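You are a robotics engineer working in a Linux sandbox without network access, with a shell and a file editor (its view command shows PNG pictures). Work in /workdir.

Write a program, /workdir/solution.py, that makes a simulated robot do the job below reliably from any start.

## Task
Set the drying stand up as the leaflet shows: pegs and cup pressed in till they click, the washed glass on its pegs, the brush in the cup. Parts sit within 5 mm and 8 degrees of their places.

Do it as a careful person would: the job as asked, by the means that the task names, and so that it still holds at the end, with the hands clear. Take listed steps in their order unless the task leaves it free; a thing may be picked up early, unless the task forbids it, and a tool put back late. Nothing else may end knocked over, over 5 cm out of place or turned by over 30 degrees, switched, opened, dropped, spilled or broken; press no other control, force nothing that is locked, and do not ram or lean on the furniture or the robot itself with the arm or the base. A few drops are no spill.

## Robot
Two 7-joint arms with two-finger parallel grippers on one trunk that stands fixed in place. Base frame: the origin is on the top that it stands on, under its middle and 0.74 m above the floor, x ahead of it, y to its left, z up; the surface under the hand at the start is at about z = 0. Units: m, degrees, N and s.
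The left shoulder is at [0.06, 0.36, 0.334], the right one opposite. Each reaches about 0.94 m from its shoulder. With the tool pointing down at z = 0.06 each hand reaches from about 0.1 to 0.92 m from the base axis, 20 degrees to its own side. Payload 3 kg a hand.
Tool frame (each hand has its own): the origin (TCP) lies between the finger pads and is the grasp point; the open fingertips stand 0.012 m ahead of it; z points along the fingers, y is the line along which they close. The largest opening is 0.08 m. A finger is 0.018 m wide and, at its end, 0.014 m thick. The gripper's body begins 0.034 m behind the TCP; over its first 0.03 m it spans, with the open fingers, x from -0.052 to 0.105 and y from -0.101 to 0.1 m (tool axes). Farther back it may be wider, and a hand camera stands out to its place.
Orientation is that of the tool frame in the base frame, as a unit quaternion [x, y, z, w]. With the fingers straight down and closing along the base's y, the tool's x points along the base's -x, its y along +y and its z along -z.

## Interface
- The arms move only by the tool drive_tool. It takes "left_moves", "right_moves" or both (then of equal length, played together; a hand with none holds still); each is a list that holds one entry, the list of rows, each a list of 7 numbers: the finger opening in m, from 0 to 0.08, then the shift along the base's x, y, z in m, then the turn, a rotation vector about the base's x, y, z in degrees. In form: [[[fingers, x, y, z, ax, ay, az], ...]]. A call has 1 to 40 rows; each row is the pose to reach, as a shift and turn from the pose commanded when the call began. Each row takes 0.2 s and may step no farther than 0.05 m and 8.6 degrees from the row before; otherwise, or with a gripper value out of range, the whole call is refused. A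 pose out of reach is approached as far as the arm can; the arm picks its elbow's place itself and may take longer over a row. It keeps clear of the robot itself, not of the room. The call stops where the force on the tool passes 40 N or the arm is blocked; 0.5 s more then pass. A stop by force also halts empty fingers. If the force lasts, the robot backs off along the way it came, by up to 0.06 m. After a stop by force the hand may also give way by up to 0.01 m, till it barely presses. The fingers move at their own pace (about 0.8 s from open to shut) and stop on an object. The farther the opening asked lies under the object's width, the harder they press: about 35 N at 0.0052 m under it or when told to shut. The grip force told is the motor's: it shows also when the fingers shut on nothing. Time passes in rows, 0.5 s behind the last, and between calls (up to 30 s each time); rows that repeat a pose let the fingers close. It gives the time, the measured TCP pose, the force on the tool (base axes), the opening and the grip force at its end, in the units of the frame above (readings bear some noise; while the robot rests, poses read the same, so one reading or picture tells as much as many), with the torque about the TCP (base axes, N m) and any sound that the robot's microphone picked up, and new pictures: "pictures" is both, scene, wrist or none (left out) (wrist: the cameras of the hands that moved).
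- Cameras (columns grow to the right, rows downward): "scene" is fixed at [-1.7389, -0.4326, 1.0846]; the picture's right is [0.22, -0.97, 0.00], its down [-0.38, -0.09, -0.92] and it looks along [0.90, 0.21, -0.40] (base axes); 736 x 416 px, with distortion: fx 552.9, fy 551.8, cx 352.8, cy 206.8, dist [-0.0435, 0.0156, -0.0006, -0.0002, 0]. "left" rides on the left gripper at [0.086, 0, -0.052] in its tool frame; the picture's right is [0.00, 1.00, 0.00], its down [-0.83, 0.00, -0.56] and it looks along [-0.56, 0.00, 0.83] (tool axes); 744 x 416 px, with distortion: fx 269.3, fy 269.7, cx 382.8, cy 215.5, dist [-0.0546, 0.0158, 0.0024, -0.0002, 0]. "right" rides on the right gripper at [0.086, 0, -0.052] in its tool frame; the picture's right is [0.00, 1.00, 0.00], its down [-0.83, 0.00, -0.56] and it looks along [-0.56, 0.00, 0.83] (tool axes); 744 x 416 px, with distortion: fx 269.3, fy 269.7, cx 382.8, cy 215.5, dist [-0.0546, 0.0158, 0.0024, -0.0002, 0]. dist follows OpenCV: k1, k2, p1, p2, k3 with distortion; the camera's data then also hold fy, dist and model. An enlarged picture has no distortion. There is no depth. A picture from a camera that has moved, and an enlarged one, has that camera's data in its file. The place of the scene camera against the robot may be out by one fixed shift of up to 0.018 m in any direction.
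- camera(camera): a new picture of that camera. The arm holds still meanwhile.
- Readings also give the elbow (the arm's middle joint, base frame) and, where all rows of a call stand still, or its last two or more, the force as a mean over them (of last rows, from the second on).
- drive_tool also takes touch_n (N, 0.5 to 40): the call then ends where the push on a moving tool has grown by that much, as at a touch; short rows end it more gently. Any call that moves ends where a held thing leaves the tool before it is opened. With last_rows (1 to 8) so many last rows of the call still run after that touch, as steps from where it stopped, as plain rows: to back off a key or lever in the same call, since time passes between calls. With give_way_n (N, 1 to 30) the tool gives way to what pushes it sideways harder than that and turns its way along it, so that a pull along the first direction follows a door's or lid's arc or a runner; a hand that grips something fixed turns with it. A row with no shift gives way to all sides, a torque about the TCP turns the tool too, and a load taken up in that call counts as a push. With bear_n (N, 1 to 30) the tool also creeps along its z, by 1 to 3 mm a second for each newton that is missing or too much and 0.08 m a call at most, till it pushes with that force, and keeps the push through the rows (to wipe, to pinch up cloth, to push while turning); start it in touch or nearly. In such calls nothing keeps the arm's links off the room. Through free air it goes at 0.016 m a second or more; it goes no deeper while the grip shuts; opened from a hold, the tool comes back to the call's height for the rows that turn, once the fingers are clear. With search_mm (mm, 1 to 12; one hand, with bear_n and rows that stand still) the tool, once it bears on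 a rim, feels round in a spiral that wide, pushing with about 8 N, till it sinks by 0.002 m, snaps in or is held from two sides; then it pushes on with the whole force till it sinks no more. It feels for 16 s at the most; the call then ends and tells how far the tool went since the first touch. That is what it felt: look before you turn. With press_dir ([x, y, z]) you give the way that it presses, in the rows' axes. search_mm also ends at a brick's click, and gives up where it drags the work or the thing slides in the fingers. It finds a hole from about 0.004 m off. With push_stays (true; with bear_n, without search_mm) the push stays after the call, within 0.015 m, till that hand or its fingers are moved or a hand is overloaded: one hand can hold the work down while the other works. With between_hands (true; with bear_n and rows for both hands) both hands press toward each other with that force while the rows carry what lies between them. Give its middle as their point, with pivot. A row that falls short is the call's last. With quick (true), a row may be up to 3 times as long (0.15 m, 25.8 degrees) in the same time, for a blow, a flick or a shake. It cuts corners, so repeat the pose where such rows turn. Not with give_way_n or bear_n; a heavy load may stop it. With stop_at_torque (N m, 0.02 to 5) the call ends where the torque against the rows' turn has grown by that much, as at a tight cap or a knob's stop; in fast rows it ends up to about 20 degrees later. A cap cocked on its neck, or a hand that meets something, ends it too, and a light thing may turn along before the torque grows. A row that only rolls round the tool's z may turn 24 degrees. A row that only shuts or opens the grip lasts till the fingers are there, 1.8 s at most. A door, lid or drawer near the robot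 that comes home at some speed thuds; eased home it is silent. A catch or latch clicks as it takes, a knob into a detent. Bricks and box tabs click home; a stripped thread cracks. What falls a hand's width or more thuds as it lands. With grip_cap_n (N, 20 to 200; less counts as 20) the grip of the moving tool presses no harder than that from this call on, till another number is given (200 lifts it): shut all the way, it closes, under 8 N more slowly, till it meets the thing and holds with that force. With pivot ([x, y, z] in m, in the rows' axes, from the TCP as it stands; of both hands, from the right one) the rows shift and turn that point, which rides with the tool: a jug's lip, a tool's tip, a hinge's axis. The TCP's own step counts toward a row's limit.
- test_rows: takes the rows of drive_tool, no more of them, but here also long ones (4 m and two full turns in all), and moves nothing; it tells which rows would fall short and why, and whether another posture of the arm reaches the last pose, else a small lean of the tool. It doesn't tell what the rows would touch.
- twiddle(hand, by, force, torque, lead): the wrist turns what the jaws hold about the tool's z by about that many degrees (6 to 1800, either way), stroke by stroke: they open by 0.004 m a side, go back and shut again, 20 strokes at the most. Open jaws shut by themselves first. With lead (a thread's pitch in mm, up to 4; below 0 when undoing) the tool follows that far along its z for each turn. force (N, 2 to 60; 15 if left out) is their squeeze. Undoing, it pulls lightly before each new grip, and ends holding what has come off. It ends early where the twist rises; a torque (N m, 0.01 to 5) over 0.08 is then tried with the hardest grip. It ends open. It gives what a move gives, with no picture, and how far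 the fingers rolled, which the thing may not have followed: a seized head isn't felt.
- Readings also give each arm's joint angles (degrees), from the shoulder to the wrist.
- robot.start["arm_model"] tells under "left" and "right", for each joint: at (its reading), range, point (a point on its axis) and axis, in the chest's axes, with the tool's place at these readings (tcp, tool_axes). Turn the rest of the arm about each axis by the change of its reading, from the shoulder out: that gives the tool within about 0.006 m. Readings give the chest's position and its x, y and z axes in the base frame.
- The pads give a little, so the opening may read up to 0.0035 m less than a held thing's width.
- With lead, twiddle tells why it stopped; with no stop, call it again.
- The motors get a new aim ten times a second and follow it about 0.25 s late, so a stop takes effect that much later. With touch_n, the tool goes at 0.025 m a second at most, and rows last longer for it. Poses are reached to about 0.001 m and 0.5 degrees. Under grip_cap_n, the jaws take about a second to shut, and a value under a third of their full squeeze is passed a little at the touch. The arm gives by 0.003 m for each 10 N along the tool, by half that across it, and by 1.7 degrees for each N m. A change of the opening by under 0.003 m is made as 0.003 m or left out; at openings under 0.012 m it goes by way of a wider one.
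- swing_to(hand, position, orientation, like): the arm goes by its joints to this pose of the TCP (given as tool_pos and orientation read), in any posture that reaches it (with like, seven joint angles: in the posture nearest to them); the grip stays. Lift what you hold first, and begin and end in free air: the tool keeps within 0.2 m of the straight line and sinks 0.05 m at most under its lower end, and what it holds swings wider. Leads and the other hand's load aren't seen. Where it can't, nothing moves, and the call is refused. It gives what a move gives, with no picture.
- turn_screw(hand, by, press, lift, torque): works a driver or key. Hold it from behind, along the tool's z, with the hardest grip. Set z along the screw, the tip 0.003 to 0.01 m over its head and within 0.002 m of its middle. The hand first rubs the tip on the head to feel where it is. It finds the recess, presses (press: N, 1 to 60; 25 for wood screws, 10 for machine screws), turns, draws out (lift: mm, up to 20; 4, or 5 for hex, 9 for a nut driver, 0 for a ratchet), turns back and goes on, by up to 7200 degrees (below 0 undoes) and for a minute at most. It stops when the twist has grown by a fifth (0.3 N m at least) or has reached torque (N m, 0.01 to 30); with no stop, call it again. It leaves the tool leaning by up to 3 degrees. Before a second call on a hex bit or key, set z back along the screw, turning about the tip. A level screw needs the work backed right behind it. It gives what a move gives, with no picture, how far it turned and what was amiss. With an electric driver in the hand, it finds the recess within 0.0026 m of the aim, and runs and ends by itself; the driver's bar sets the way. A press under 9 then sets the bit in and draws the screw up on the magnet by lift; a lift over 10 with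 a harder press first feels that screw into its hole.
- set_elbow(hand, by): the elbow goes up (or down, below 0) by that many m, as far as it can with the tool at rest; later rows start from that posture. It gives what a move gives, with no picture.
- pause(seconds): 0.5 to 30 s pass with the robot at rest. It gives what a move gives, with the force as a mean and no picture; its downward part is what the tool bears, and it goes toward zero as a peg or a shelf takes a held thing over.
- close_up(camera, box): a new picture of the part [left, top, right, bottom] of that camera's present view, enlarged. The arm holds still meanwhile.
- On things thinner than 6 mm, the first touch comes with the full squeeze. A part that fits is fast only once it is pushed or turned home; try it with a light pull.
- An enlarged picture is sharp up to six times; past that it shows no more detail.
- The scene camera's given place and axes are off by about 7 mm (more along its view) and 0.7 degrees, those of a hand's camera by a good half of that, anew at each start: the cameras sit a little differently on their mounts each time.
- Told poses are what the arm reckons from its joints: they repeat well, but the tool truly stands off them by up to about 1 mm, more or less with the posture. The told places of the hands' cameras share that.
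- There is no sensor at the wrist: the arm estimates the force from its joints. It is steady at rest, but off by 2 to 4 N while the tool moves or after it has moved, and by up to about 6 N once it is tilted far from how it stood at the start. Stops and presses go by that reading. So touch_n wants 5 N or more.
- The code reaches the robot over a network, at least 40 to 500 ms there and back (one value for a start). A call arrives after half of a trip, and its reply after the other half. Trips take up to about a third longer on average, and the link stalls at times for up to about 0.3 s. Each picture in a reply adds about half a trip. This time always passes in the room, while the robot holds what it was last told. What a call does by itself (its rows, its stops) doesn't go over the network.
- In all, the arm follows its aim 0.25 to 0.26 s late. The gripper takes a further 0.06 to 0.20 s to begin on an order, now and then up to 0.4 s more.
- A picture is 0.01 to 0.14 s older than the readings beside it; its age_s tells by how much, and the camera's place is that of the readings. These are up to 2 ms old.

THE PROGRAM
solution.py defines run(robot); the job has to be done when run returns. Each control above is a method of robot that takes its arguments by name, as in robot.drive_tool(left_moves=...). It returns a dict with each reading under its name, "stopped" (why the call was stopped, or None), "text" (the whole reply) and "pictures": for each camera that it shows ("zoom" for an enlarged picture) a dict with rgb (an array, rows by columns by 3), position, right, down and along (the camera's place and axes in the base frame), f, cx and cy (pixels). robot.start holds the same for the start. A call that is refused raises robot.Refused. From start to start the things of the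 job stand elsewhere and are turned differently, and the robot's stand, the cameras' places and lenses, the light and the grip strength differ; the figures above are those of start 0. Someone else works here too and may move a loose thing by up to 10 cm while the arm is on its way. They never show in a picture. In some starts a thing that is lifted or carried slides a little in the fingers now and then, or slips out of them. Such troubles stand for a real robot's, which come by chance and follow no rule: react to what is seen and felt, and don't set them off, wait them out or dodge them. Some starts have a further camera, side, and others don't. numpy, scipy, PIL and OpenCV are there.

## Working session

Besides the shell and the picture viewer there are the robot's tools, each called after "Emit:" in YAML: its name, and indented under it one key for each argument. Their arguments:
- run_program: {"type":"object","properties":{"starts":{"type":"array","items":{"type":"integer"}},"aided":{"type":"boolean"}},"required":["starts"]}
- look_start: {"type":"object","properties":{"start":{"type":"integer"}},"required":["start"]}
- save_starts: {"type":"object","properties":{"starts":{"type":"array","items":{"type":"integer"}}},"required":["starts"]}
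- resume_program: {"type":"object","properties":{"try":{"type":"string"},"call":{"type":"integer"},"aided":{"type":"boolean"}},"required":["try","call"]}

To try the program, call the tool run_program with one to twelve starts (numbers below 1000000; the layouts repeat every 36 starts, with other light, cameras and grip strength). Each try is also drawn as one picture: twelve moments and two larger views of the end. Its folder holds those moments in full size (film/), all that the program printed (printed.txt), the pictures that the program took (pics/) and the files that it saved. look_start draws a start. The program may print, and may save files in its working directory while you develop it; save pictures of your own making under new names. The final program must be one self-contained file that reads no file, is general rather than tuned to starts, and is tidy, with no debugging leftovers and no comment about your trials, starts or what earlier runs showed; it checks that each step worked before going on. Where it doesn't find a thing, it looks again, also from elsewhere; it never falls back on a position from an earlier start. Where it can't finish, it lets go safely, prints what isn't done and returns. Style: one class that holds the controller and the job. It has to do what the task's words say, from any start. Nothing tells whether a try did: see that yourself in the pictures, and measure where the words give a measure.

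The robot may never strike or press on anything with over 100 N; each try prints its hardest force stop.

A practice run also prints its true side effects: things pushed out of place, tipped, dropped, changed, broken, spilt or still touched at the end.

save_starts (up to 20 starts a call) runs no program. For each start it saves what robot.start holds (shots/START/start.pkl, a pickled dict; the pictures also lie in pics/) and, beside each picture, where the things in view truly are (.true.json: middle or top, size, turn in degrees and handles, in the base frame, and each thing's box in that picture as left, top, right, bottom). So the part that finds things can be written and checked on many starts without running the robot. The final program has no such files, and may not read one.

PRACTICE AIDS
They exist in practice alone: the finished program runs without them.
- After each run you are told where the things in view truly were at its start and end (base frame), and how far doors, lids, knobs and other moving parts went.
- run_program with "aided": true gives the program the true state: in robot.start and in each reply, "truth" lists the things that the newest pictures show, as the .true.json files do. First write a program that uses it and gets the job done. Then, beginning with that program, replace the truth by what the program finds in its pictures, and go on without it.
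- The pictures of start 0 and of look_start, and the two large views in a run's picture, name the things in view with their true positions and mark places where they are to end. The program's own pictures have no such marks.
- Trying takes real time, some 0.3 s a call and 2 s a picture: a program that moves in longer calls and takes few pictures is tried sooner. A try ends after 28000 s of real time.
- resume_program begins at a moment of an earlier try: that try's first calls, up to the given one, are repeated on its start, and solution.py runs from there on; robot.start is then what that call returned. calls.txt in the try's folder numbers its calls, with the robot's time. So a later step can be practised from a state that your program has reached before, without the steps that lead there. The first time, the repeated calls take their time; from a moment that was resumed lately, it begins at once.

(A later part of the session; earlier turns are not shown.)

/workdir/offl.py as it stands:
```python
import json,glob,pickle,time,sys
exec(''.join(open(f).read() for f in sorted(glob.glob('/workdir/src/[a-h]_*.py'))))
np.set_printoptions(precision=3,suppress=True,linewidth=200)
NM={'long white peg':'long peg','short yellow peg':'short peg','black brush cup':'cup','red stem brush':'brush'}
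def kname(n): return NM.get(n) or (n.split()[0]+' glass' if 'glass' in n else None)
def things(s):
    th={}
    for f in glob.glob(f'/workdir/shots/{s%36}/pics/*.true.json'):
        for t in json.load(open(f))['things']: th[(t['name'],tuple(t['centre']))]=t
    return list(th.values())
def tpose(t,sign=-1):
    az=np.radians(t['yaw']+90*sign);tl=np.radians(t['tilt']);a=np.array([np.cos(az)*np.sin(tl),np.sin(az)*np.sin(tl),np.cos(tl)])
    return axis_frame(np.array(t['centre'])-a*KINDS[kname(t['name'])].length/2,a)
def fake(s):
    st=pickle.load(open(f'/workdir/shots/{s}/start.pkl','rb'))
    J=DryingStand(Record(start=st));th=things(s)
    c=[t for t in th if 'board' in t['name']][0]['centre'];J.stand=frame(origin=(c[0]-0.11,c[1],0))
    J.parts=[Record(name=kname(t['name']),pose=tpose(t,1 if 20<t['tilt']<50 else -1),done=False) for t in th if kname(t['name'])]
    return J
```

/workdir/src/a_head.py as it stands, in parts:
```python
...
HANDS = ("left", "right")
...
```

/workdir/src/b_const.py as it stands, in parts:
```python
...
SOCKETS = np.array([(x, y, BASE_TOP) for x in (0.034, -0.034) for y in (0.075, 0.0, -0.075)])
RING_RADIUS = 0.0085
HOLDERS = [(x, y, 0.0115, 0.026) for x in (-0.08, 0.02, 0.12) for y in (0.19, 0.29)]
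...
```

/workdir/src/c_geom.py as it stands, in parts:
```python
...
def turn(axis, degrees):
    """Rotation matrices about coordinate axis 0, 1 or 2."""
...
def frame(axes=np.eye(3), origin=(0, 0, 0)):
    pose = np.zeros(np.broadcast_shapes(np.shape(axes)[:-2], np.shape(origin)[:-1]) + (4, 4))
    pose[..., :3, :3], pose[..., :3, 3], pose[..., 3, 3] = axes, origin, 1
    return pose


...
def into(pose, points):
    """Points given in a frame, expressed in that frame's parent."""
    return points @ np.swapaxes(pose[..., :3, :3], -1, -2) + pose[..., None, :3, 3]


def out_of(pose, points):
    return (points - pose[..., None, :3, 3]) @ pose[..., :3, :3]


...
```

```bash
cd /workdir && cat mont.py && cat > ds.py <<'E'
import pickle,glob,numpy as np
def load(s):
    f=glob.glob(f'/workdir/runs/00[89]_start{s}/data.pkl')[0]
    return pickle.load(open(f,'rb'))
SETS=[17,24,3,6,10,27,30,35]
E
python3 -c "
from ds import *
for s in SETS:
    d=load(s);print(s,d['stand'][:3,3],[ (v['tag'],v['hand'][0]) for v in d['views']])
v=d['views'][-1];print({k:(x if k!='rgb' else x.shape) for k,x in v['pic'].items()})
v=d['views'][0];print({k:(x if k!='rgb' else x.shape) for k,x in v['pic'].items()})
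for t in d['truth']: print(t)
"
```

```text
import sys
from PIL import Image
# usage: mont.py out cols scale rot files...
out,cols,sc,rot=sys.argv[1],int(sys.argv[2]),float(sys.argv[3]),int(sys.argv[4])
ims=[Image.open(f).convert('RGB').rotate(rot,expand=True) for f in sys.argv[5:]]
ims=[m.resize((int(m.width*sc),int(m.height*sc)),Image.LANCZOS) for m in ims]
w=max(m.width for m in ims);h=max(m.height for m in ims)
W=Image.new('RGB',(w*cols,h*((len(ims)+cols-1)//cols)))
for i,m in enumerate(ims): W.paste(m,((i%cols)*w,(i//cols)*h))
W.save(out)
17 [ 0.355 -0.098  0.   ] [('first', 'l'), ('survey0', 'l'), ('survey1', 'l'), ('cal0', 'l'), ('cal1', 'l'), ('calz', 'l'), ('cal2', 'l'), ('survey0', 'r'), ('survey1', 'r'), ('cal0', 'r'), ('cal1', 'r'), ('calz', 'r'), ('cal2', 'r'), ('close', 'l'), ('close', 'l'), ('close', 'l')]
24 [ 0.305 -0.048  0.   ] [('first', 'l'), ('survey0', 'l'), ('survey1', 'l'), ('cal0', 'l'), ('cal1', 'l'), ('calz', 'l'), ('cal2', 'l'), ('survey0', 'r'), ('survey1', 'r'), ('cal0', 'r'), ('cal1', 'r'), ('calz', 'r'), ('cal2', 'r'), ('close', 'l'), ('close', 'l'), ('close', 'r'), ('close', 'r')]
3 [ 0.305 -0.048  0.   ] [('first', 'l'), ('survey0', 'l'), ('survey1', 'l'), ('cal0', 'l'), ('cal1', 'l'), ('calz', 'l'), ('cal2', 'l'), ('survey0', 'r'), ('survey1', 'r'), ('cal0', 'r'), ('cal1', 'r'), ('calz', 'r'), ('cal2', 'r'), ('close', 'l'), ('close', 'l'), ('close', 'l'), ('zoom green glass', 'r'), ('zoom blue glass', 'r'), ('zoom orange glass', 'r'), ('zoom purple glass', 'r'), ('zoom pink glass', 'r'), ('zoom brush', 'r'), ('zoom cup', 'l'), ('zoom long peg', 'l'), ('zoom short peg', 'l')]
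6 [ 0.305 -0.048  0.   ] [('first', 'l'), ('survey0', 'l'), ('survey1', 'l'), ('cal0', 'l'), ('cal1', 'l'), ('calz', 'l'), ('cal2', 'l'), ('survey0', 'r'), ('survey1', 'r'), ('cal0', 'r'), ('cal1', 'r'), ('calz', 'r'), ('cal2', 'r'), ('close', 'l'), ('close', 'l'), ('close', 'r'), ('close', 'r'), ('zoom green glass', 'r'), ('zoom orange glass', 'r'), ('zoom purple glass', 'r'), ('zoom pink glass', 'r'), ('zoom brush', 'r'), ('zoom cup', 'l'), ('zoom blue glass', 'r'), ('zoom long peg', 'l'), ('zoom short peg', 'l')]
10 [ 0.355 -0.098  0.   ] [('first', 'l'), ('survey0', 'l'), ('survey1', 'l'), ('cal0', 'l'), ('cal1', 'l'), ('calz', 'l'), ('cal2', 'l'), ('survey0', 'r'), ('survey1', 'r'), ('cal0', 'r'), ('cal1', 'r'), ('calz', 'r'), ('cal2', 'r'), ('close', 'l'), ('close', 'l'), ('close', 'l'), ('zoom green glass', 'r'), ('zoom blue glass', 'r'), ('zoom orange glass', 'r'), ('zoom purple glass', 'r'), ('zoom pink glass', 'r'), ('zoom brush', 'r'), ('zoom cup', 'l'), ('zoom long peg', 'l'), ('zoom short peg', 'l')]
27 [0.355 0.002 0.   ] [('first', 'l'), ('survey0', 'l'), ('survey1', 'l'), ('cal0', 'l'), ('cal1', 'l'), ('calz', 'l'), ('cal2', 'l'), ('survey0', 'r'), ('survey1', 'r'), ('cal0', 'r'), ('cal1', 'r'), ('calz', 'r'), ('cal2', 'r'), ('close', 'l'), ('close', 'l'), ('close', 'l'), ('close', 'r'), ('zoom green glass', 'r'), ('zoom blue glass', 'r'), ('zoom orange glass', 'r'), ('zoom purple glass', 'r'), ('zoom pink glass', 'r'), ('zoom brush', 'r'), ('zoom cup', 'l'), ('zoom long peg', 'l'), ('zoom short peg', 'l')]
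30 [0.355 0.002 0.   ] [('first', 'l'), ('survey0', 'l'), ('survey1', 'l'), ('cal0', 'l'), ('cal1', 'l'), ('calz', 'l'), ('cal2', 'l'), ('survey0', 'r'), ('survey1', 'r'), ('cal0', 'r'), ('cal1', 'r'), ('calz', 'r'), ('cal2', 'r'), ('close', 'l'), ('close', 'l'), ('close', 'l'), ('close', 'r'), ('zoom green glass', 'r'), ('zoom blue glass', 'r'), ('zoom orange glass', 'r'), ('zoom purple glass', 'r'), ('zoom pink glass', 'r'), ('zoom brush', 'r'), ('zoom cup', 'l'), ('zoom long peg', 'l'), ('zoom short peg', 'l')]
35 [ 0.355 -0.098  0.   ] [('first', 'l'), ('survey0', 'l'), ('survey1', 'l'), ('cal0', 'l'), ('cal1', 'l'), ('calz', 'l'), ('cal2', 'l'), ('survey0', 'r'), ('survey1', 'r'), ('cal0', 'r'), ('cal1', 'r'), ('calz', 'r'), ('cal2', 'r'), ('close', 'l'), ('close', 'l'), ('close', 'l'), ('close', 'r'), ('zoom green glass', 'r'), ('zoom blue glass', 'r'), ('zoom orange glass', 'r'), ('zoom purple glass', 'r'), ('zoom pink glass', 'r'), ('zoom brush', 'r'), ('zoom cup', 'l'), ('zoom long peg', 'l'), ('zoom short peg', 'l')]
{'position': array([0.2625, 0.2467, 0.1731]), 'right': array([ 0.2135,  0.9538, -0.2112]), 'down': array([ 0.8862, -0.2801, -0.3689]), 'along': array([-0.4111, -0.1083, -0.9051]), 'f': 1162.3, 'cx': 373.3, 'cy': 213.2, 'age_s': 0.021, 'rgb': (417, 744, 3)}
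{'position': array([ 3.201e-01, -2.000e-04,  4.499e-01]), 'right': array([-0.0032,  1.    ,  0.0025]), 'down': array([ 1.    ,  0.0032, -0.0021]), 'along': array([-0.0021,  0.0025, -1.    ]), 'f': 269.3, 'cx': 382.8, 'cy': 215.5, 'fy': 269.7, 'dist': array([-0.0546,  0.0158,  0.0024, -0.0002,  0.    ]), 'model': 'radial', 'age_s': 0.026, 'rgb': (416, 744, 3)}
{'name': 'green glass downstem', 'centre': [0.401, -0.351, 0.057], 'size': [0.025, 0.025, 0.092], 'yaw': -161.0, 'tilt': 0, 'foot_top_z': [0.011, 0.103]}
{'name': 'blue glass mouth tube', 'centre': [0.518, -0.428, 0.054], 'size': [0.032, 0.032, 0.086], 'yaw': 79.0, 'tilt': 0, 'foot_top_z': [0.011, 0.097]}
{'name': 'orange glass bowl', 'centre': [0.442, -0.409, 0.035], 'size': [0.03, 0.03, 0.048], 'yaw': 12.0, 'tilt': 0, 'foot_top_z': [0.011, 0.059]}
{'name': 'purple glass reducer', 'centre': [0.463, -0.312, 0.036], 'size': [0.025, 0.025, 0.05], 'yaw': 36.0, 'tilt': 0, 'foot_top_z': [0.011, 0.061]}
{'name': 'pink glass bowl', 'centre': [0.319, -0.474, 0.027], 'size': [0.035, 0.035, 0.045], 'yaw': -19.0, 'tilt': 25, 'foot_top_z': [-0.003, 0.057]}
{'name': 'red stem brush', 'centre': [0.275, -0.288, 0.075], 'size': [0.014, 0.014, 0.128], 'yaw': -90.0, 'tilt': 0, 'foot_top_z': [0.011, 0.139]}
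{'name': 'long white peg', 'centre': [0.332, 0.287, 0.013], 'size': [0.038, 0.037, 0.095], 'yaw': 72.0, 'tilt': 102, 'foot_top_z': [-0.015, 0.041]}
{'name': 'long white peg', 'centre': [0.343, 0.146, 0.024], 'size': [0.038, 0.037, 0.095], 'yaw': -31.0, 'tilt': 102, 'foot_top_z': [-0.004, 0.052]}
{'name': 'short yellow peg', 'centre': [0.193, 0.228, 0.019], 'size': [0.038, 0.037, 0.059], 'yaw': 141.0, 'tilt': 90, 'foot_top_z': [0.0, 0.037]}
{'name': 'short yellow peg', 'centre': [0.235, 0.146, 0.03], 'size': [0.038, 0.037, 0.059], 'yaw': 139.0, 'tilt': 90, 'foot_top_z': [0.011, 0.048]}
{'name': 'short yellow peg', 'centre': [0.203, 0.012, 0.03], 'size': [0.038, 0.037, 0.059], 'yaw': -111.0, 'tilt': 90, 'foot_top_z': [0.011, 0.048]}
{'name': 'black brush cup', 'centre': [0.438, 0.292, 0.013], 'size': [0.027, 0.026, 0.059], 'yaw': 40.0, 'tilt': 90, 'foot_top_z': [0.0, 0.026]}
{'name': 'drying stand leaflet', 'centre': [0.622, -0.098, 0.144], 'size': [0.42, 0.193, 0.265], 'yaw': -90.0, 'tilt': 0, 'foot_top_z': [0.011, 0.276]}
{'name': 'slate drying base', 'centre': [0.355, -0.098, 0.021], 'size': [0.23, 0.14, 0.02], 'yaw': -90.0, 'tilt': 0, 'foot_top_z': [0.011, 0.031]}
{'name': 'blue work board', 'centre': [0.465, -0.098, 0.021], 'size': [0.72, 0.52, 0.041], 'yaw': -90.0, 'tilt': 0, 'foot_top_z': [0.0, 0.041]}
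{'name': 'yellow plug', 'centre': [0.327, 0.648, 0.018], 'size': [0.013, 0.013, 0.044], 'yaw': 148.0, 'tilt': 90, 'foot_top_z': [0.011, 0.024]}
{'name': 'wand dock', 'centre': [0.454, 0.685, 0.069], 'size': [0.07, 0.12, 0.115], 'yaw': -90.0, 'tilt': 0, 'foot_top_z': [0.011, 0.126]}
```

```bash
cd /workdir && mkdir -p tmp && cat > m1.py <<'E'
from ds import *
from PIL import Image
import sys
def sheet(names,out,sets=(3,6,10,27,30,35)):
    W=Image.new('RGB',(330*len(sets),417*len(names)))
    for i,s in enumerate(sets):
        d=load(s)
        for j,n in enumerate(names):
            for v in d['views']:
                if v['tag']=='zoom '+n:
                    im=Image.fromarray(v['pic']['rgb']).rotate(180);W.paste(im.crop((207,0,537,417)),(330*i,417*j))
    W.save(out)
sheet(['green glass','blue glass','orange glass'],'tmp/a.png')
sheet(['purple glass','pink glass','brush'],'tmp/b.png')
sheet(['cup','long peg','short peg'],'tmp/c.png')
E
python3 m1.py
```

```text
(no output)
```

View /workdir/tmp/a.png

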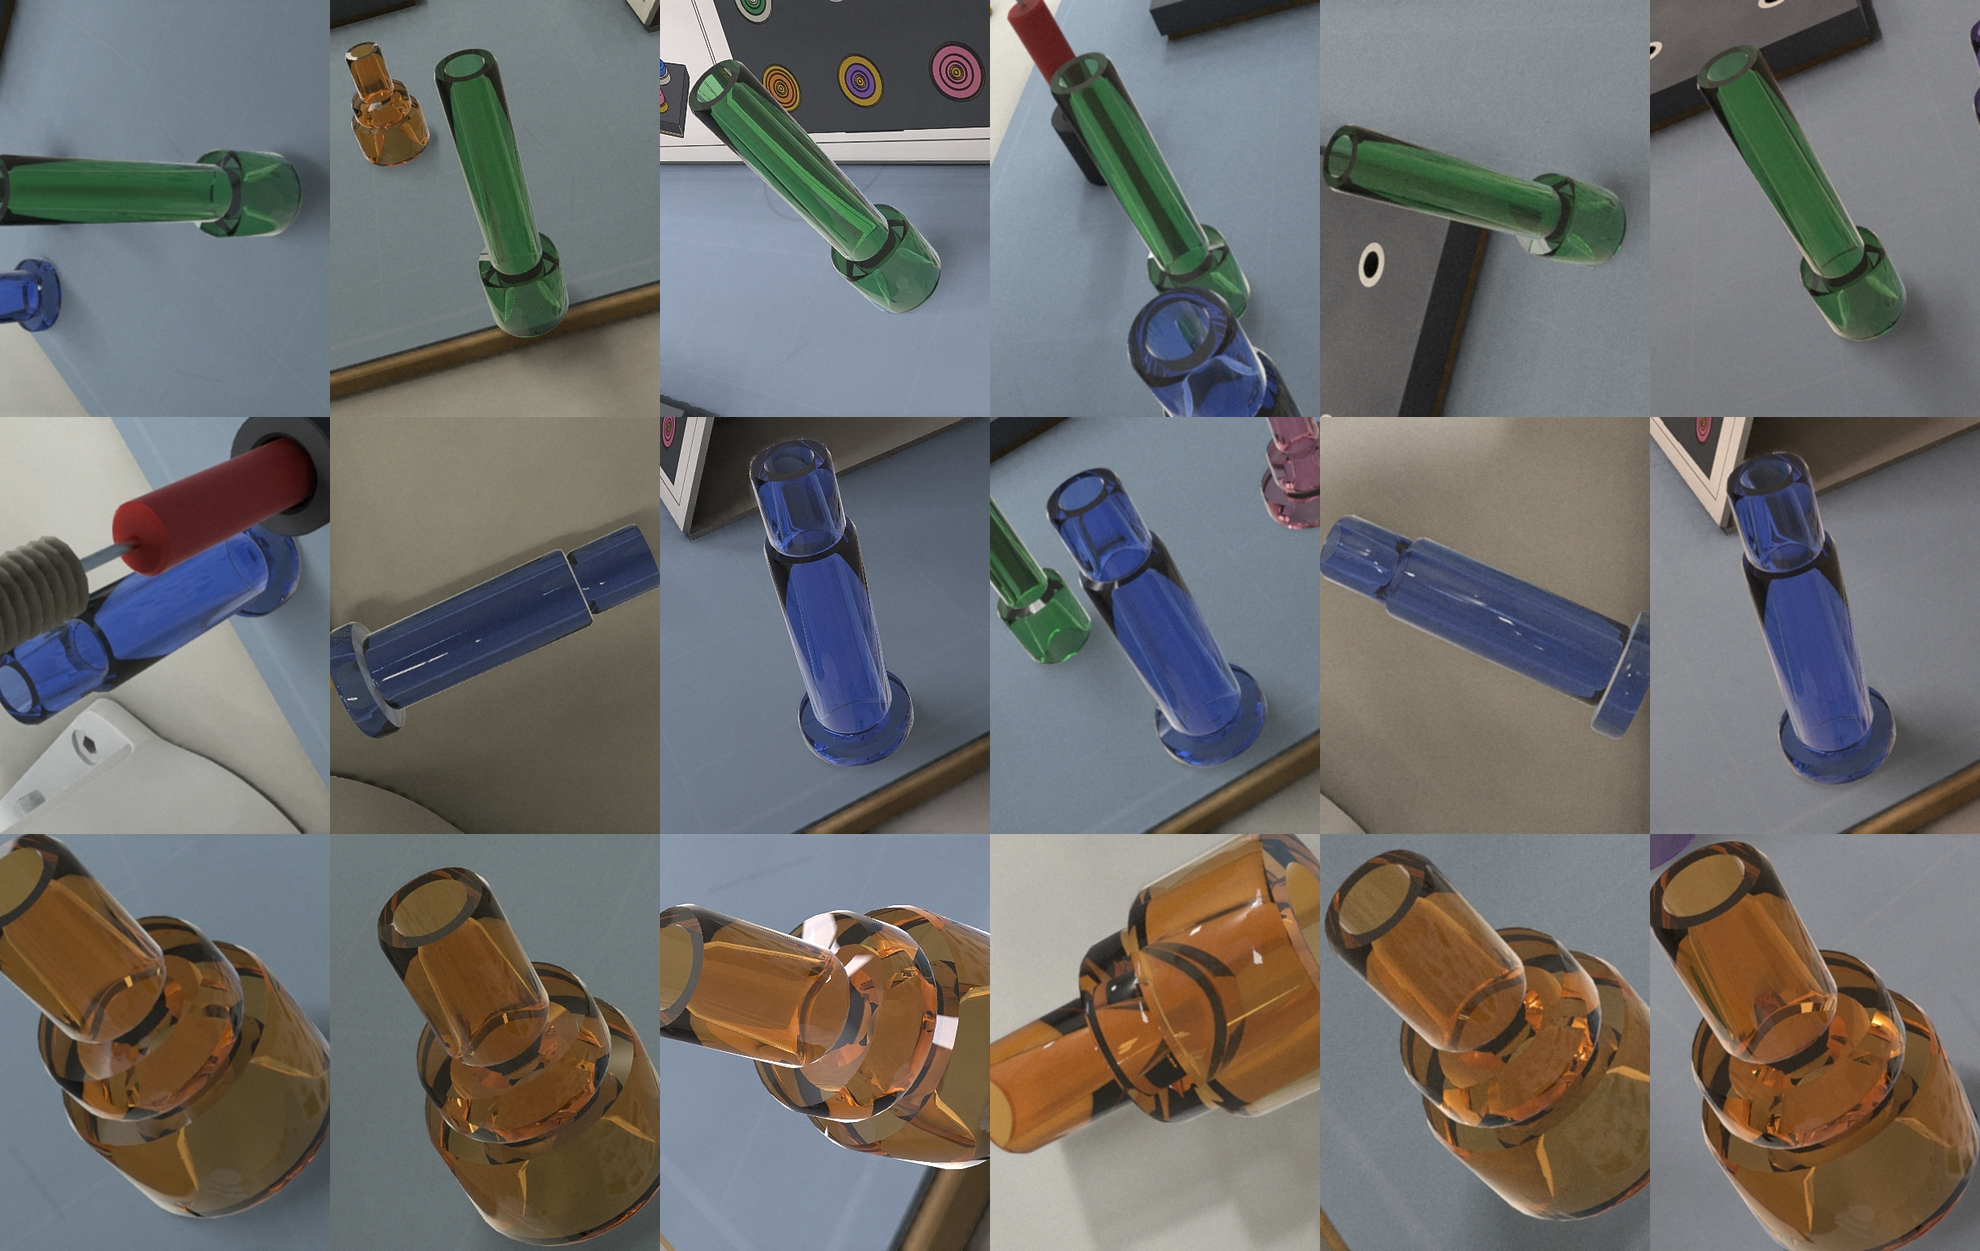

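View /workdir/tmp/b.png

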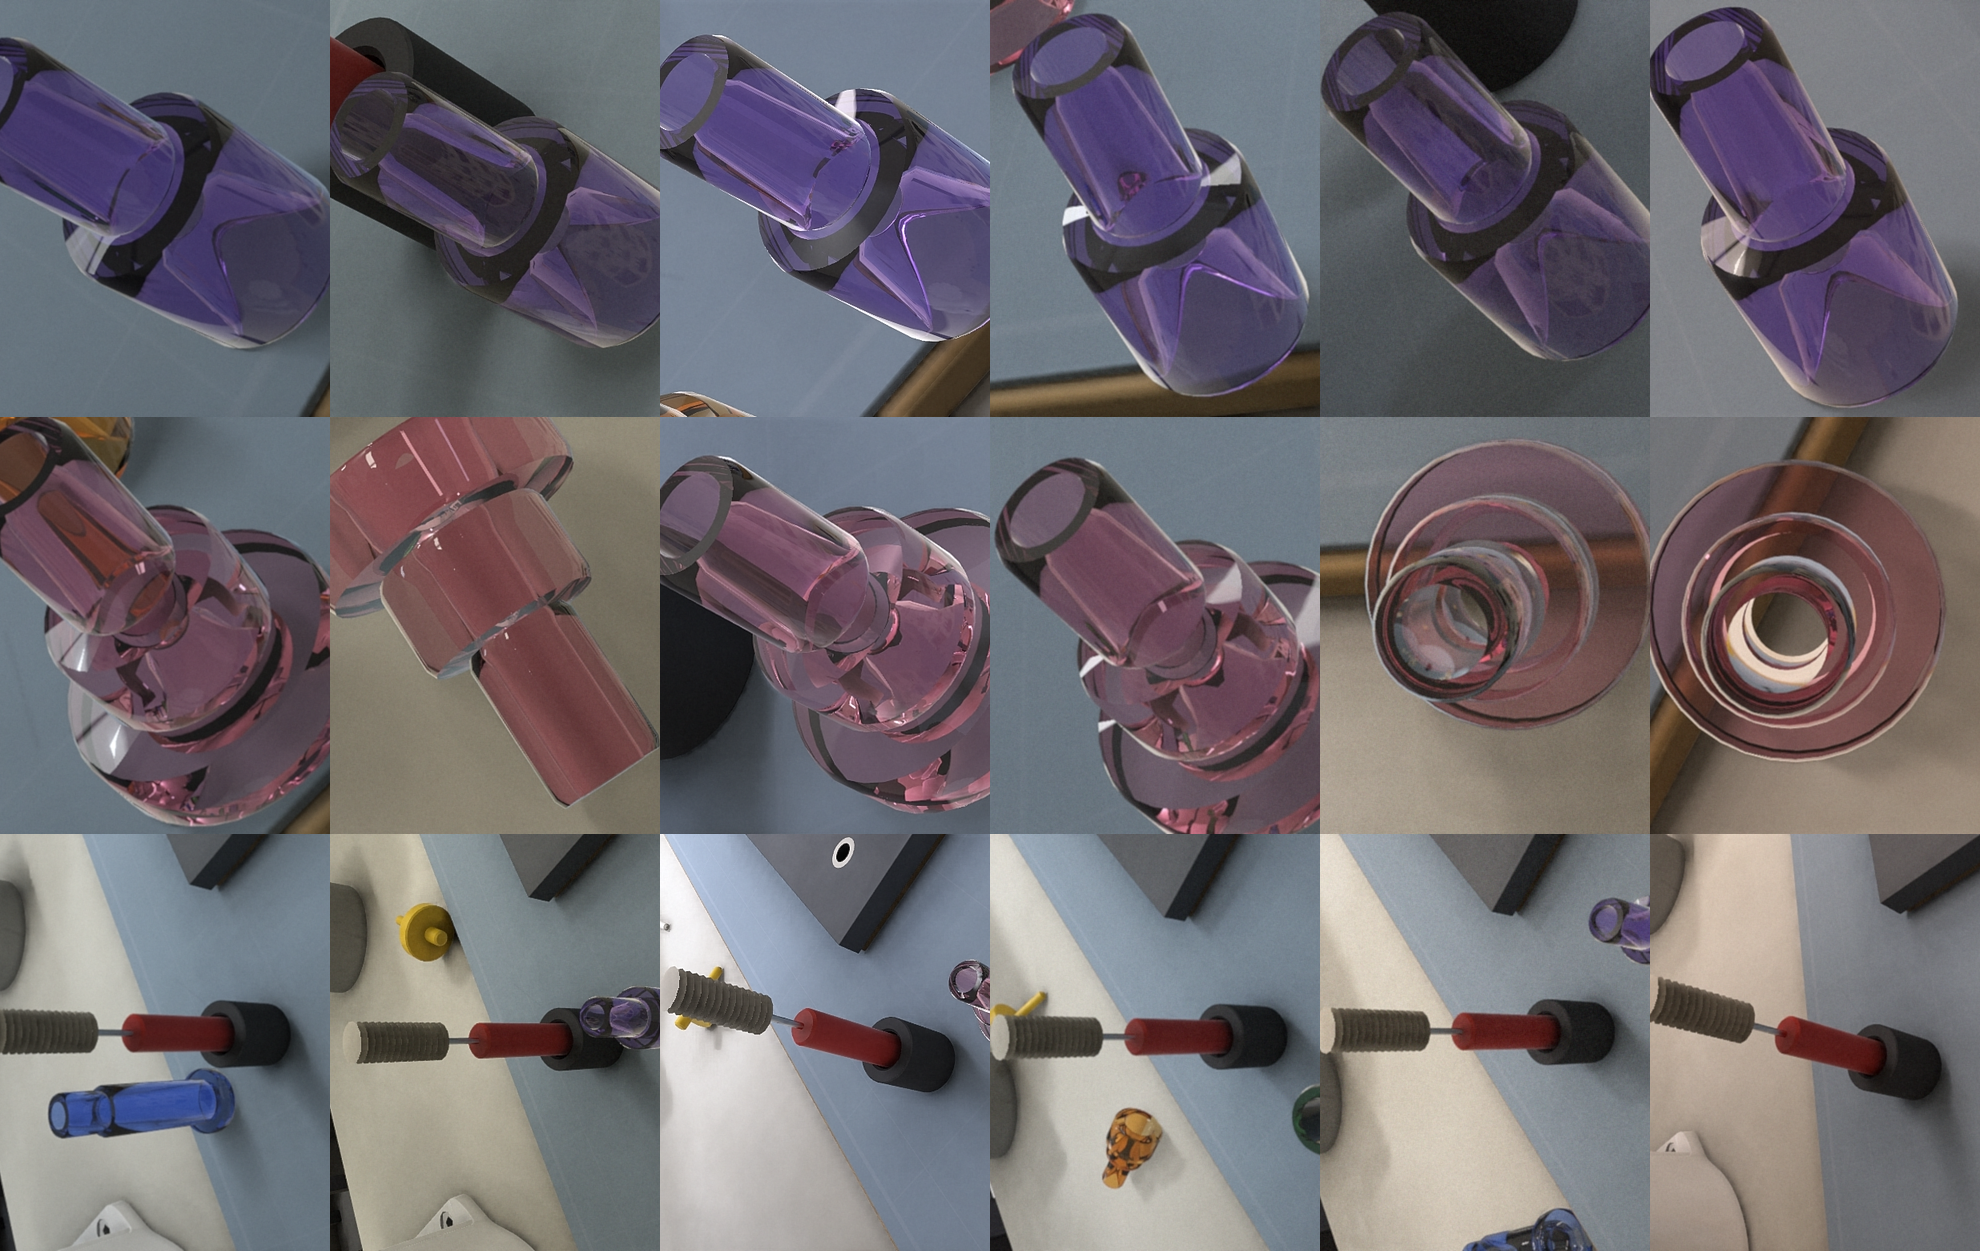

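View /workdir/tmp/c.png

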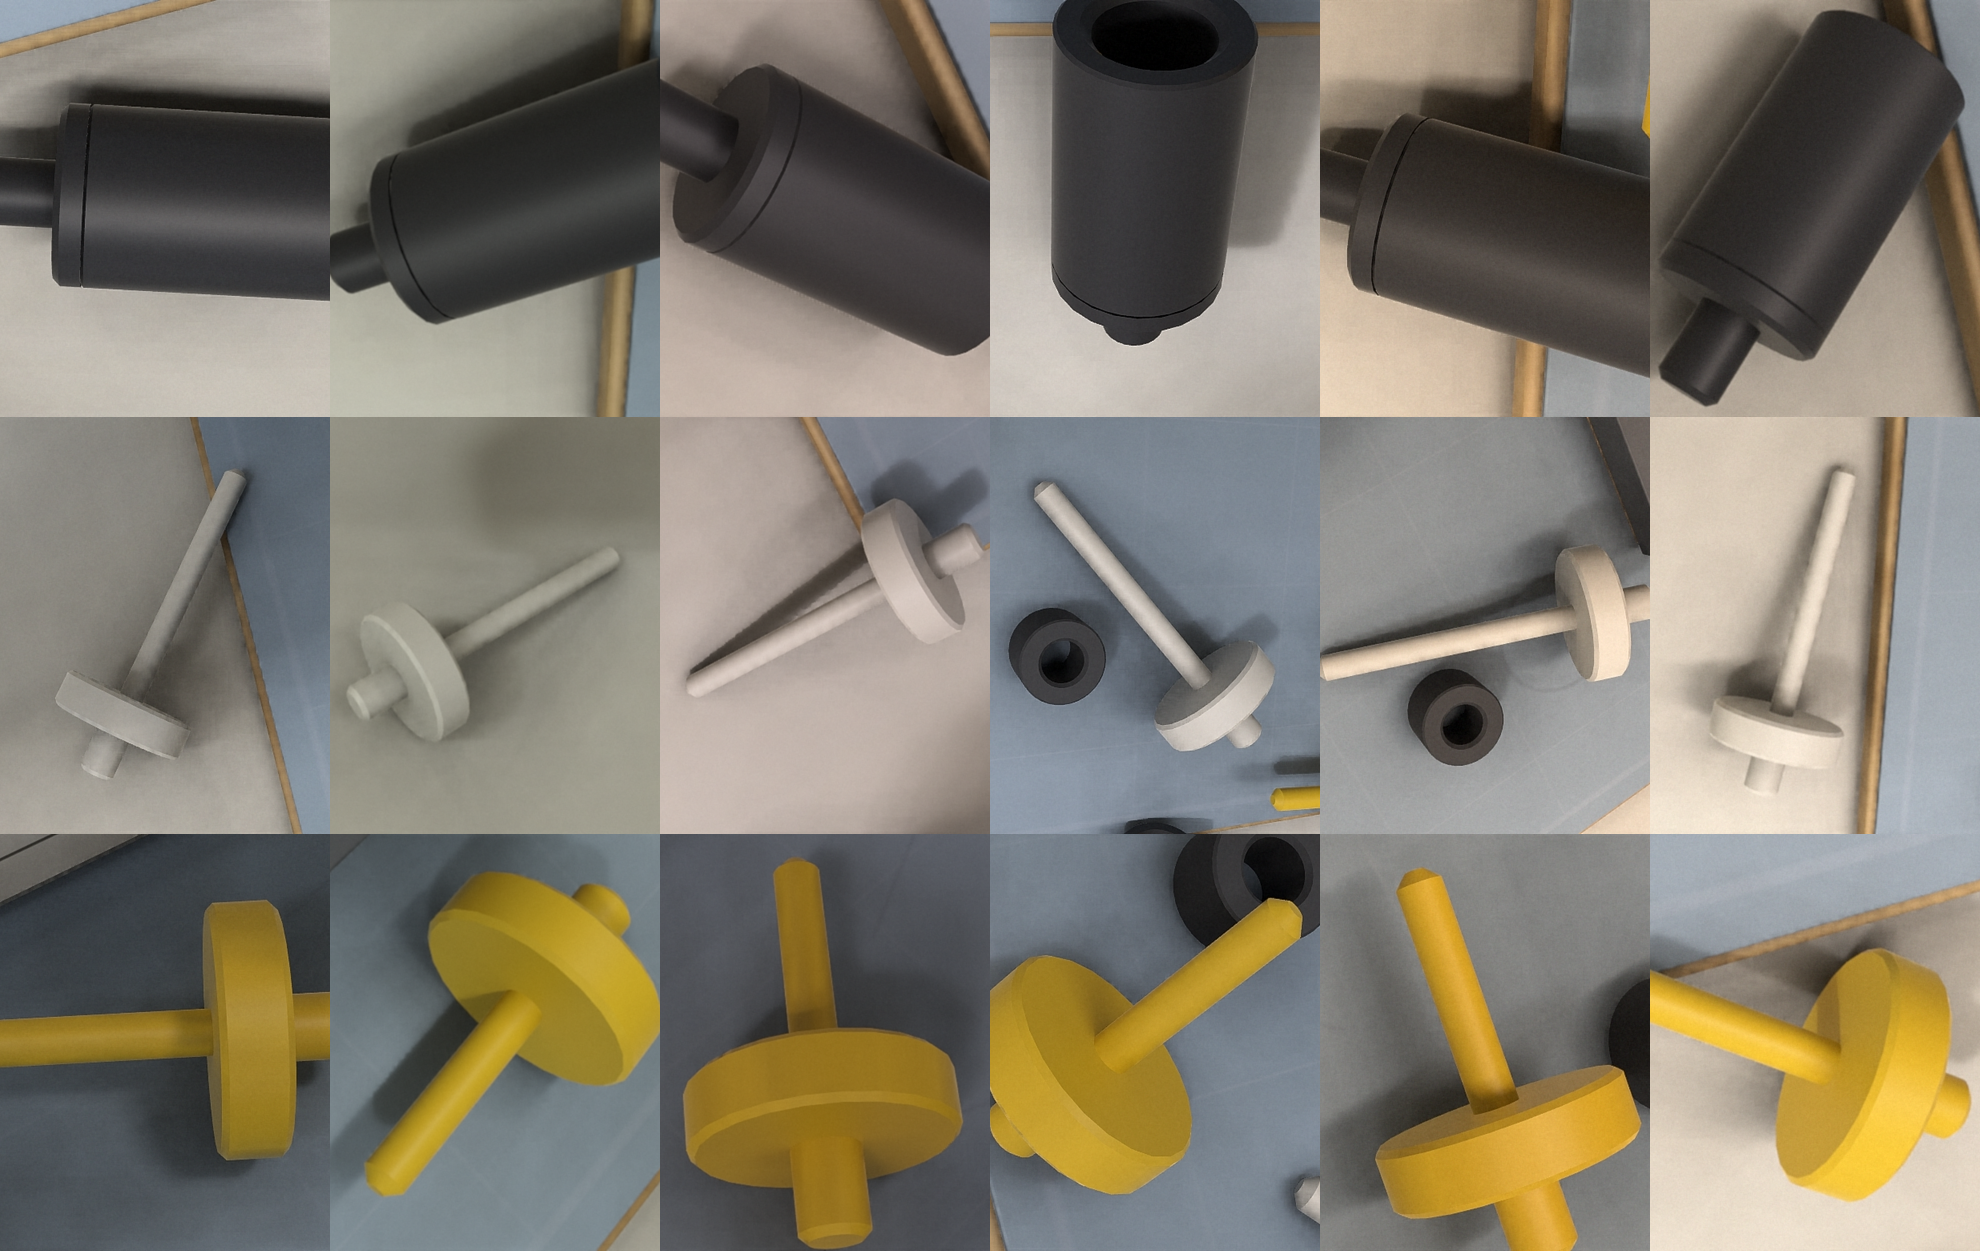

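```bash
cd /workdir && cat > src/d_vis.py <<'E'


def make_view(picture, hand):
    """A picture with its camera model; the pose is corrected later by the camera's mount."""
    axes = np.column_stack([picture["right"], picture["down"], picture["along"]])
    told = frame(Rotation.from_matrix(axes).as_matrix(), picture["position"])
    dist = np.zeros(5) if picture.get("dist") is None else np.array(picture["dist"], float)
    return Record(hand=hand, told=told, pose=told, dist=dist, rgb=picture["rgb"],
                  focal=np.array([picture["f"], picture.get("fy", picture["f"])]),
                  middle=np.array([picture["cx"], picture["cy"]]))


def project(view, points):
    """Pixels of points; those behind the camera or far beside it land outside the picture."""
    p = (points - view.pose[:3, 3]) @ view.pose[:3, :3]
    x, y = (np.clip(p[..., i] / np.maximum(p[..., 2], 1e-6), -2, 2) for i in (0, 1))
    k1, k2, p1, p2, k3 = view.dist
    r2 = x * x + y * y
    gain = 1 + r2 * (k1 + r2 * (k2 + r2 * k3))
    bent = [x * gain + 2 * p1 * x * y + p2 * (r2 + 2 * x * x), y * gain + p1 * (r2 + 2 * y * y) + 2 * p2 * x * y]
    return np.stack(bent, -1) * view.focal + view.middle


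def in_picture(view, pixels, margin=2):
    return ((pixels >= margin) & (pixels <= np.array(view.rgb.shape[1::-1]) - 1 - margin)).all(-1)


def sample(image, pixels):
    """The image's values at pixels (..., 2)."""
    flat = np.resize(pixels.astype(np.float32).reshape(-1, 2), (pixels[..., 0].size // 1024 + 1, 1024, 2))
    values = cv2.remap(image, flat, None, cv2.INTER_LINEAR, borderMode=cv2.BORDER_REPLICATE)
    return values.reshape(-1, *image.shape[2:])[:pixels[..., 0].size].reshape(pixels.shape[:-1] + image.shape[2:])


def plan_grid(low, high, height, spacing):
    x, y = np.meshgrid(np.arange(low[0], high[0], spacing), np.arange(low[1], high[1], spacing), indexing="ij")
    return np.stack([x, y, np.full_like(x, height)], -1)


def blur(image, sigma):
    return cv2.GaussianBlur(image, (0, 0), sigma)


def ring_map(view, grid, spacing):
    """How much each place of a level grid looks like the middle of a socket's white ring."""
    pixels = project(view, grid)
    plan = sample(np.float32(view.rgb).mean(-1), pixels)
    half = int(0.013 / spacing)
    radius = np.hypot(*np.mgrid[-half:half + 1, -half:half + 1]) * spacing
    pattern = blur(np.float32((radius > HOLE_RADIUS) & (radius < RING_RADIUS)), 0.0008 / spacing)
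    match = cv2.matchTemplate(cv2.copyMakeBorder(plan, *[half] * 4, cv2.BORDER_REPLICATE), pattern, cv2.TM_CCOEFF_NORMED)
    return match * in_picture(view, pixels, 6)


def ring_middle(view, guess, reach):
    """The middle of the ring near a guessed place, on the same level, or None."""
    spacing = 0.0005
    grid = plan_grid(guess - reach - 0.013, guess + reach + 0.013, guess[2], spacing)
    match = ring_map(view, grid, spacing) * (np.linalg.norm(grid - guess, axis=-1) < reach)
    if match.max() < 0.7:
        return None
    middle = grid.reshape(-1, 3)[match.argmax()]
    around = np.radians(np.arange(0, 360, 7.5))
    spokes = np.column_stack([np.cos(around), np.sin(around), 0 * around])
    radii = np.arange(0.003, 0.0115, 0.0002)
    for _ in range(4):
        light = sample(np.float32(view.rgb).mean(-1), project(view, middle + spokes[:, None] * radii[:, None]))
        light = np.maximum(light - (light.max(1, keepdims=True) + np.median(light[:, -1])) / 2, 0) + 1e-9
        reach_out = light @ radii / light.sum(1)
        terms = np.column_stack([spokes[:, :2], np.ones(len(spokes))])
        middle = middle + np.r_[np.linalg.lstsq(terms, reach_out, rcond=None)[0][:2], 0]
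    return middle if np.std(reach_out) < 0.0004 else None
E
sed -i 's/^RING_RADIUS = 0.0085/HOLE_RADIUS, RING_RADIUS = 0.005, 0.0085/' src/b_const.py
cat > t_ring.py <<'E'
from offl import *
from ds import *
OBS={}
for s in SETS:
    d=load(s);S=d['stand'];OBS[s]=[]
    for v in d['views']:
        if v['tag'][:3] in('fir','cal','sur'):
            V=make_view(v['pic'],v['hand']);t=time.time()
            R=[ring_middle(V,g,0.012) for g in into(S,SOCKETS)]
            ok=[i for i,r in enumerate(R) if r is not None]
            if ok:
                P=np.array([R[i] for i in ok]);OBS[s].append((v['tag'],v['hand'],V,ok,project(V,P)));V.rgb=None
                if s in(17,3): print(s,v['tag'],v['hand'],len(ok),((P-into(S,SOCKETS)[ok])[:,:2].mean(0)*1000).round(2),((P-into(S,SOCKETS)[ok])[:,:2].std(0)*1000).round(2),round(time.time()-t,2))
    print(s,[len(o[3]) for o in OBS[s]])
    for h in HANDS:
        a=[o for o in OBS[s] if o[0]=='cal1' and o[1]==h][0];b=[o for o in OBS[s] if o[0]=='calz' and o[1]==h][0]
        n=lambda o:cv2.undistortPoints(o[4][:,None],np.array([[o[2].focal[0],0,o[2].middle[0]],[0,o[2].focal[1],o[2].middle[1]],[0,0,1]]),o[2].dist)[:,0]
        if a[3]==b[3]: print('  zoom diff px',((n(a)-n(b))*269).mean(0),((n(a)-n(b))*269).std(0),b[2].focal,b[2].middle,a[2].focal,a[2].middle)
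pickle.dump(OBS,open('tmp/obs.pkl','wb'))
E
OPENBLAS_NUM_THREADS=1 python3 t_ring.py
```

```text
17 first left 6 [-5.94  4.27] [0.46 0.7 ] 0.16
17 survey0 left 6 [-2.67  5.19] [0.48 1.02] 0.15
17 survey1 left 4 [-2.22  7.22] [0.59 1.17] 0.11
17 cal0 left 6 [1.11 2.56] [0.62 1.17] 0.15
17 cal1 left 6 [-3.57  2.17] [0.48 0.7 ] 0.15
17 calz left 6 [-3.34  2.36] [0.51 0.69] 0.15
17 cal2 left 6 [-5.06 -2.52] [0.71 1.3 ] 0.15
17 survey0 right 6 [-1.14 -2.81] [0.3  0.32] 0.15
17 survey1 right 3 [-1.95 -1.89] [0.36 0.26] 0.11
17 cal0 right 6 [ 0.68 -0.26] [0.47 0.8 ] 0.15
17 cal1 right 6 [-0.52 -1.09] [0.51 0.82] 0.15
17 calz right 6 [-0.27 -0.85] [0.48 0.83] 0.15
17 cal2 right 6 [-0.99 -0.69] [0.51 0.89] 0.15
17 [6, 6, 4, 6, 6, 6, 6, 6, 3, 6, 6, 6, 6]
  zoom diff px [-0.33  -0.344] [0.095 0.117] [653. 653.] [373.8 210.6] [269.3 269.7] [382.8 215.5]
  zoom diff px [-0.287 -0.351] [0.058 0.114] [653. 653.] [373.8 210.6] [269.3 269.7] [382.8 215.5]
24 [6, 6, 3, 6, 6, 6, 6, 6, 3, 6, 6, 6, 6]
  zoom diff px [-0.148 -0.239] [0.064 0.08 ] [653. 653.] [373.8 210.6] [269.3 269.7] [382.8 215.5]
  zoom diff px [-0.28  -0.237] [0.081 0.152] [653. 653.] [373.8 210.6] [269.3 269.7] [382.8 215.5]
3 first left 6 [-1.81 -3.45] [0.16 0.15] 0.15
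3 survey0 left 6 [-0.85 -2.6 ] [0.09 0.31] 0.15
3 survey1 left 4 [-2.13 -1.27] [0.32 0.16] 0.11
3 cal0 left 6 [-1.47  1.37] [0.37 0.61] 0.15
3 cal1 left 6 [-1.35 -1.76] [0.26 0.4 ] 0.14
3 calz left 6 [-1.07 -1.57] [0.27 0.43] 0.15
3 cal2 left 6 [ 1.05 -1.73] [0.28 0.54] 0.15
3 survey0 right 6 [-1.02  9.21] [0.84 1.58] 0.14
3 survey1 right 3 [-0.35  4.96] [0.44 0.54] 0.09
3 cal0 right 6 [-2.77  1.77] [0.97 1.58] 0.15
3 cal1 right 6 [1.24 2.89] [0.85 1.57] 0.15
3 calz right 6 [1.49 3.14] [0.88 1.59] 0.15
3 cal2 right 6 [ 3.25 -0.79] [0.97 1.56] 0.15
3 [6, 6, 4, 6, 6, 6, 6, 6, 3, 6, 6, 6, 6]
  zoom diff px [-0.186 -0.217] [0.083 0.134] [653. 653.] [373.8 210.6] [269.3 269.7] [382.8 215.5]
  zoom diff px [-0.231 -0.201] [0.061 0.137] [653. 653.] [373.8 210.6] [269.3 269.7] [382.8 215.5]
6 [6, 6, 4, 6, 6, 6, 6, 4, 3, 6, 6, 6, 6]
  zoom diff px [-0.281 -0.265] [0.044 0.035] [653. 653.] [373.8 210.6] [269.3 269.7] [382.8 215.5]
  zoom diff px [-0.223 -0.146] [0.053 0.047] [653. 653.] [373.8 210.6] [269.3 269.7] [382.8 215.5]
10 [6, 6, 3, 6, 6, 6, 6, 6, 3, 6, 6, 6, 6]
  zoom diff px [-0.281 -0.331] [0.018 0.055] [653. 653.] [373.8 210.6] [269.3 269.7] [382.8 215.5]
  zoom diff px [-0.299 -0.247] [0.03  0.061] [653. 653.] [373.8 210.6] [269.3 269.7] [382.8 215.5]
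27 [6, 6, 4, 6, 6, 6, 6, 6, 4, 6, 6, 6, 6]
  zoom diff px [-0.297 -0.28 ] [0.062 0.087] [653. 653.] [373.8 210.6] [269.3 269.7] [382.8 215.5]
  zoom diff px [-0.285 -0.338] [0.05  0.077] [653. 653.] [373.8 210.6] [269.3 269.7] [382.8 215.5]
30 [6, 6, 4, 6, 6, 6, 6, 6, 3, 6, 6, 6, 6]
  zoom diff px [-0.191 -0.216] [0.068 0.129] [653. 653.] [373.8 210.6] [269.3 269.7] [382.8 215.5]
  zoom diff px [-0.519 -0.294] [0.09  0.114] [653. 653.] [373.8 210.6] [269.3 269.7] [382.8 215.5]
35 [6, 6, 4, 6, 6, 6, 6, 4, 4, 6, 6, 6, 6]
  zoom diff px [-0.269 -0.294] [0.035 0.064] [653. 653.] [373.8 210.6] [269.3 269.7] [382.8 215.5]
  zoom diff px [-0.308 -0.188] [0.053 0.041] [653. 653.] [373.8 210.6] [269.3 269.7] [382.8 215.5]
```

```bash
cd /workdir && sed -i 's/middle=np.array(\[picture\["cx"\], picture\["cy"\]\]))/middle=np.array([picture["cx"], picture["cy"]]) - 0.5)/' src/d_vis.py && cat > t_ba.py <<'E'
from offl import *
from ds import *
OBS=pickle.load(open('tmp/obs.pkl','rb'))
for s in OBS:
    for o in OBS[s]: o[2].middle=o[2].middle-0.5
ST={s:load(s)['stand'][:3,3] for s in SETS}
def M(p): return frame(Rotation.from_rotvec(p[3:],degrees=True).as_matrix(),p[:3]/1000)
def res(s,p,g,show=False):
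    soc=np.array([(x,y,g[2]/1000) for x in (g[0]/1000,-g[0]/1000) for y in (g[1]/1000,0,-g[1]/1000)])
    P=into(frame(turn(2,p[2]),ST[s]+np.r_[p[:2]/1000,0]),soc);r=[]
    for tag,h,V,ok,px in OBS[s]:
        m=p[3:9] if h=='left' else p[9:15]
        V.pose=V.told@M(m);dep=out_of(V.pose,P[ok])[:,2:]
        e=(project(V,P[ok])-px)/V.focal*dep*1000
        if show: print('  ',tag,h,e.mean(0).round(2),e.std(0).round(2))
        r.append((e-e.mean(0)).ravel()/0.08);r.append(e.mean(0)/0.4)
    return np.concatenate(r+[p[3:]/np.tile([3,3,3,.4,.4,.4],2)])
def allres(x): return np.concatenate([res(s,x[3+15*i:18+15*i],x[:3]) for i,s in enumerate(SETS)])
x=least_squares(allres,np.r_[34,75,31,np.zeros(15*len(SETS))],diff_step=None,x_scale=1,loss='soft_l1',f_scale=2,max_nfev=12).x
print(x[:3])
for i,s in enumerate(SETS):
    print(s,x[3+15*i:18+15*i].round(2));res(s,x[3+15*i:18+15*i],x[:3],i<3)
pickle.dump({s:dict(stand=frame(turn(2,x[5+15*i]),ST[s]+np.r_[x[3+15*i:5+15*i]/1000,0]),left=M(x[6+15*i:12+15*i]),right=M(x[12+15*i:18+15*i])) for i,s in enumerate(SETS)},open('tmp/cal.pkl','wb'))
E
time OPENBLAS_NUM_THREADS=1 python3 t_ba.py
```

```text
[33.992 74.99  30.959]
17 [ 0.05  0.06  0.07 -0.16  0.02 -2.   -0.67 -0.4   0.23  0.01 -0.12 -2.04 -0.13  0.04  0.06]
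   first left [-1.    0.36] [0.1  0.07]
   survey0 left [-0.73 -0.27] [0.07 0.03]
   survey1 left [-0.32 -0.76] [0.02 0.16]
   cal0 left [-0.11 -1.24] [0.12 0.13]
   cal1 left [-0.68  0.39] [0.16 0.08]
   calz left [-0.62  0.41] [0.13 0.08]
   cal2 left [-3.28 -0.13] [0.19 0.19]
   survey0 right [ 0.66 -0.51] [0.08 0.07]
   survey1 right [-0.27 -0.1 ] [0.03 0.01]
   cal0 right [ 0.07 -0.69] [0.14 0.15]
   cal1 right [ 0.55 -0.28] [0.25 0.17]
   calz right [ 0.57 -0.28] [0.28 0.15]
   cal2 right [ 0.55 -1.42] [0.21 0.28]
24 [ 0.08 -0.11 -0.08 -0.08 -0.25 -2.37  0.53 -0.19 -0.05  0.3   0.14  2.67  0.47 -0.13  0.21]
   first left [ 0.08 -0.47] [0.23 0.17]
   survey0 left [-1.32 -0.69] [0.19 0.07]
   survey1 left [ 0.11 -0.59] [0.09 0.19]
   cal0 left [-0.24 -1.61] [0.29 0.47]
   cal1 left [-0.93 -0.77] [0.57 0.32]
   calz left [-0.96 -0.63] [0.56 0.32]
   cal2 left [-1.43 -1.67] [0.38 0.6 ]
   survey0 right [1.36 1.92] [0.13 0.37]
   survey1 right [ 3.49 -1.92] [0.7 0.5]
   cal0 right [2.95 1.09] [1.   1.66]
   cal1 right [3.28 1.93] [1.75 0.96]
   calz right [3.34 2.05] [1.79 1.  ]
   cal2 right [3.71 1.97] [1.03 1.61]
3 [-0.06 -0.03 -0.01  0.05  0.11 -1.17 -0.1   0.29  0.15 -0.09 -0.09  2.44  0.29 -0.75 -0.04]
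   first left [0.52 0.28] [0.05 0.03]
   survey0 left [-0.14  0.14] [0.05 0.04]
   survey1 left [0.38 0.01] [0.05 0.12]
   cal0 left [-0.51  0.54] [0.2  0.12]
   cal1 left [0.02 0.33] [0.08 0.08]
   calz left [0.09 0.3 ] [0.09 0.04]
   cal2 left [-0.27  0.4 ] [0.06 0.07]
   survey0 right [-0.46  1.39] [0.33 0.25]
   survey1 right [0.18 0.39] [0.06 0.32]
   cal0 right [-0.22 -0.21] [0.58 0.7 ]
   cal1 right [-0.02 -0.43] [0.91 0.51]
   calz right [-0.01 -0.43] [0.94 0.53]
   cal2 right [-0.4 -0.3] [0.57 0.72]
6 [ 0.13 -0.19  0.24  0.42 -0.05 -2.5  -0.14 -0.34  0.27 -0.07 -0.07 -2.44 -0.48  0.78  0.14]
10 [-0.15  0.18  0.13 -0.32  0.14  2.67  0.12 -0.18  0.22  0.3  -0.1   2.49  0.09 -0.3  -0.2 ]
27 [-0.11  0.21  0.09 -0.21  0.04 -1.51  0.04 -0.04 -0.01  0.12 -0.12  0.14 -0.13  0.01  0.42]
30 [-0.08 -0.12  0.04 -0.09  0.36  1.83  0.07 -0.05 -0.4   0.29 -0.22  0.92  0.28 -0.43 -0.08]
35 [-0.23  0.27  0.03 -0.36  0.26 -1.81 -0.18  0.01  0.08  0.03  0.16  2.61 -0.14 -0.84  0.16]
real	0m7.280s
user	0m7.154s
sys	0m0.120s
```

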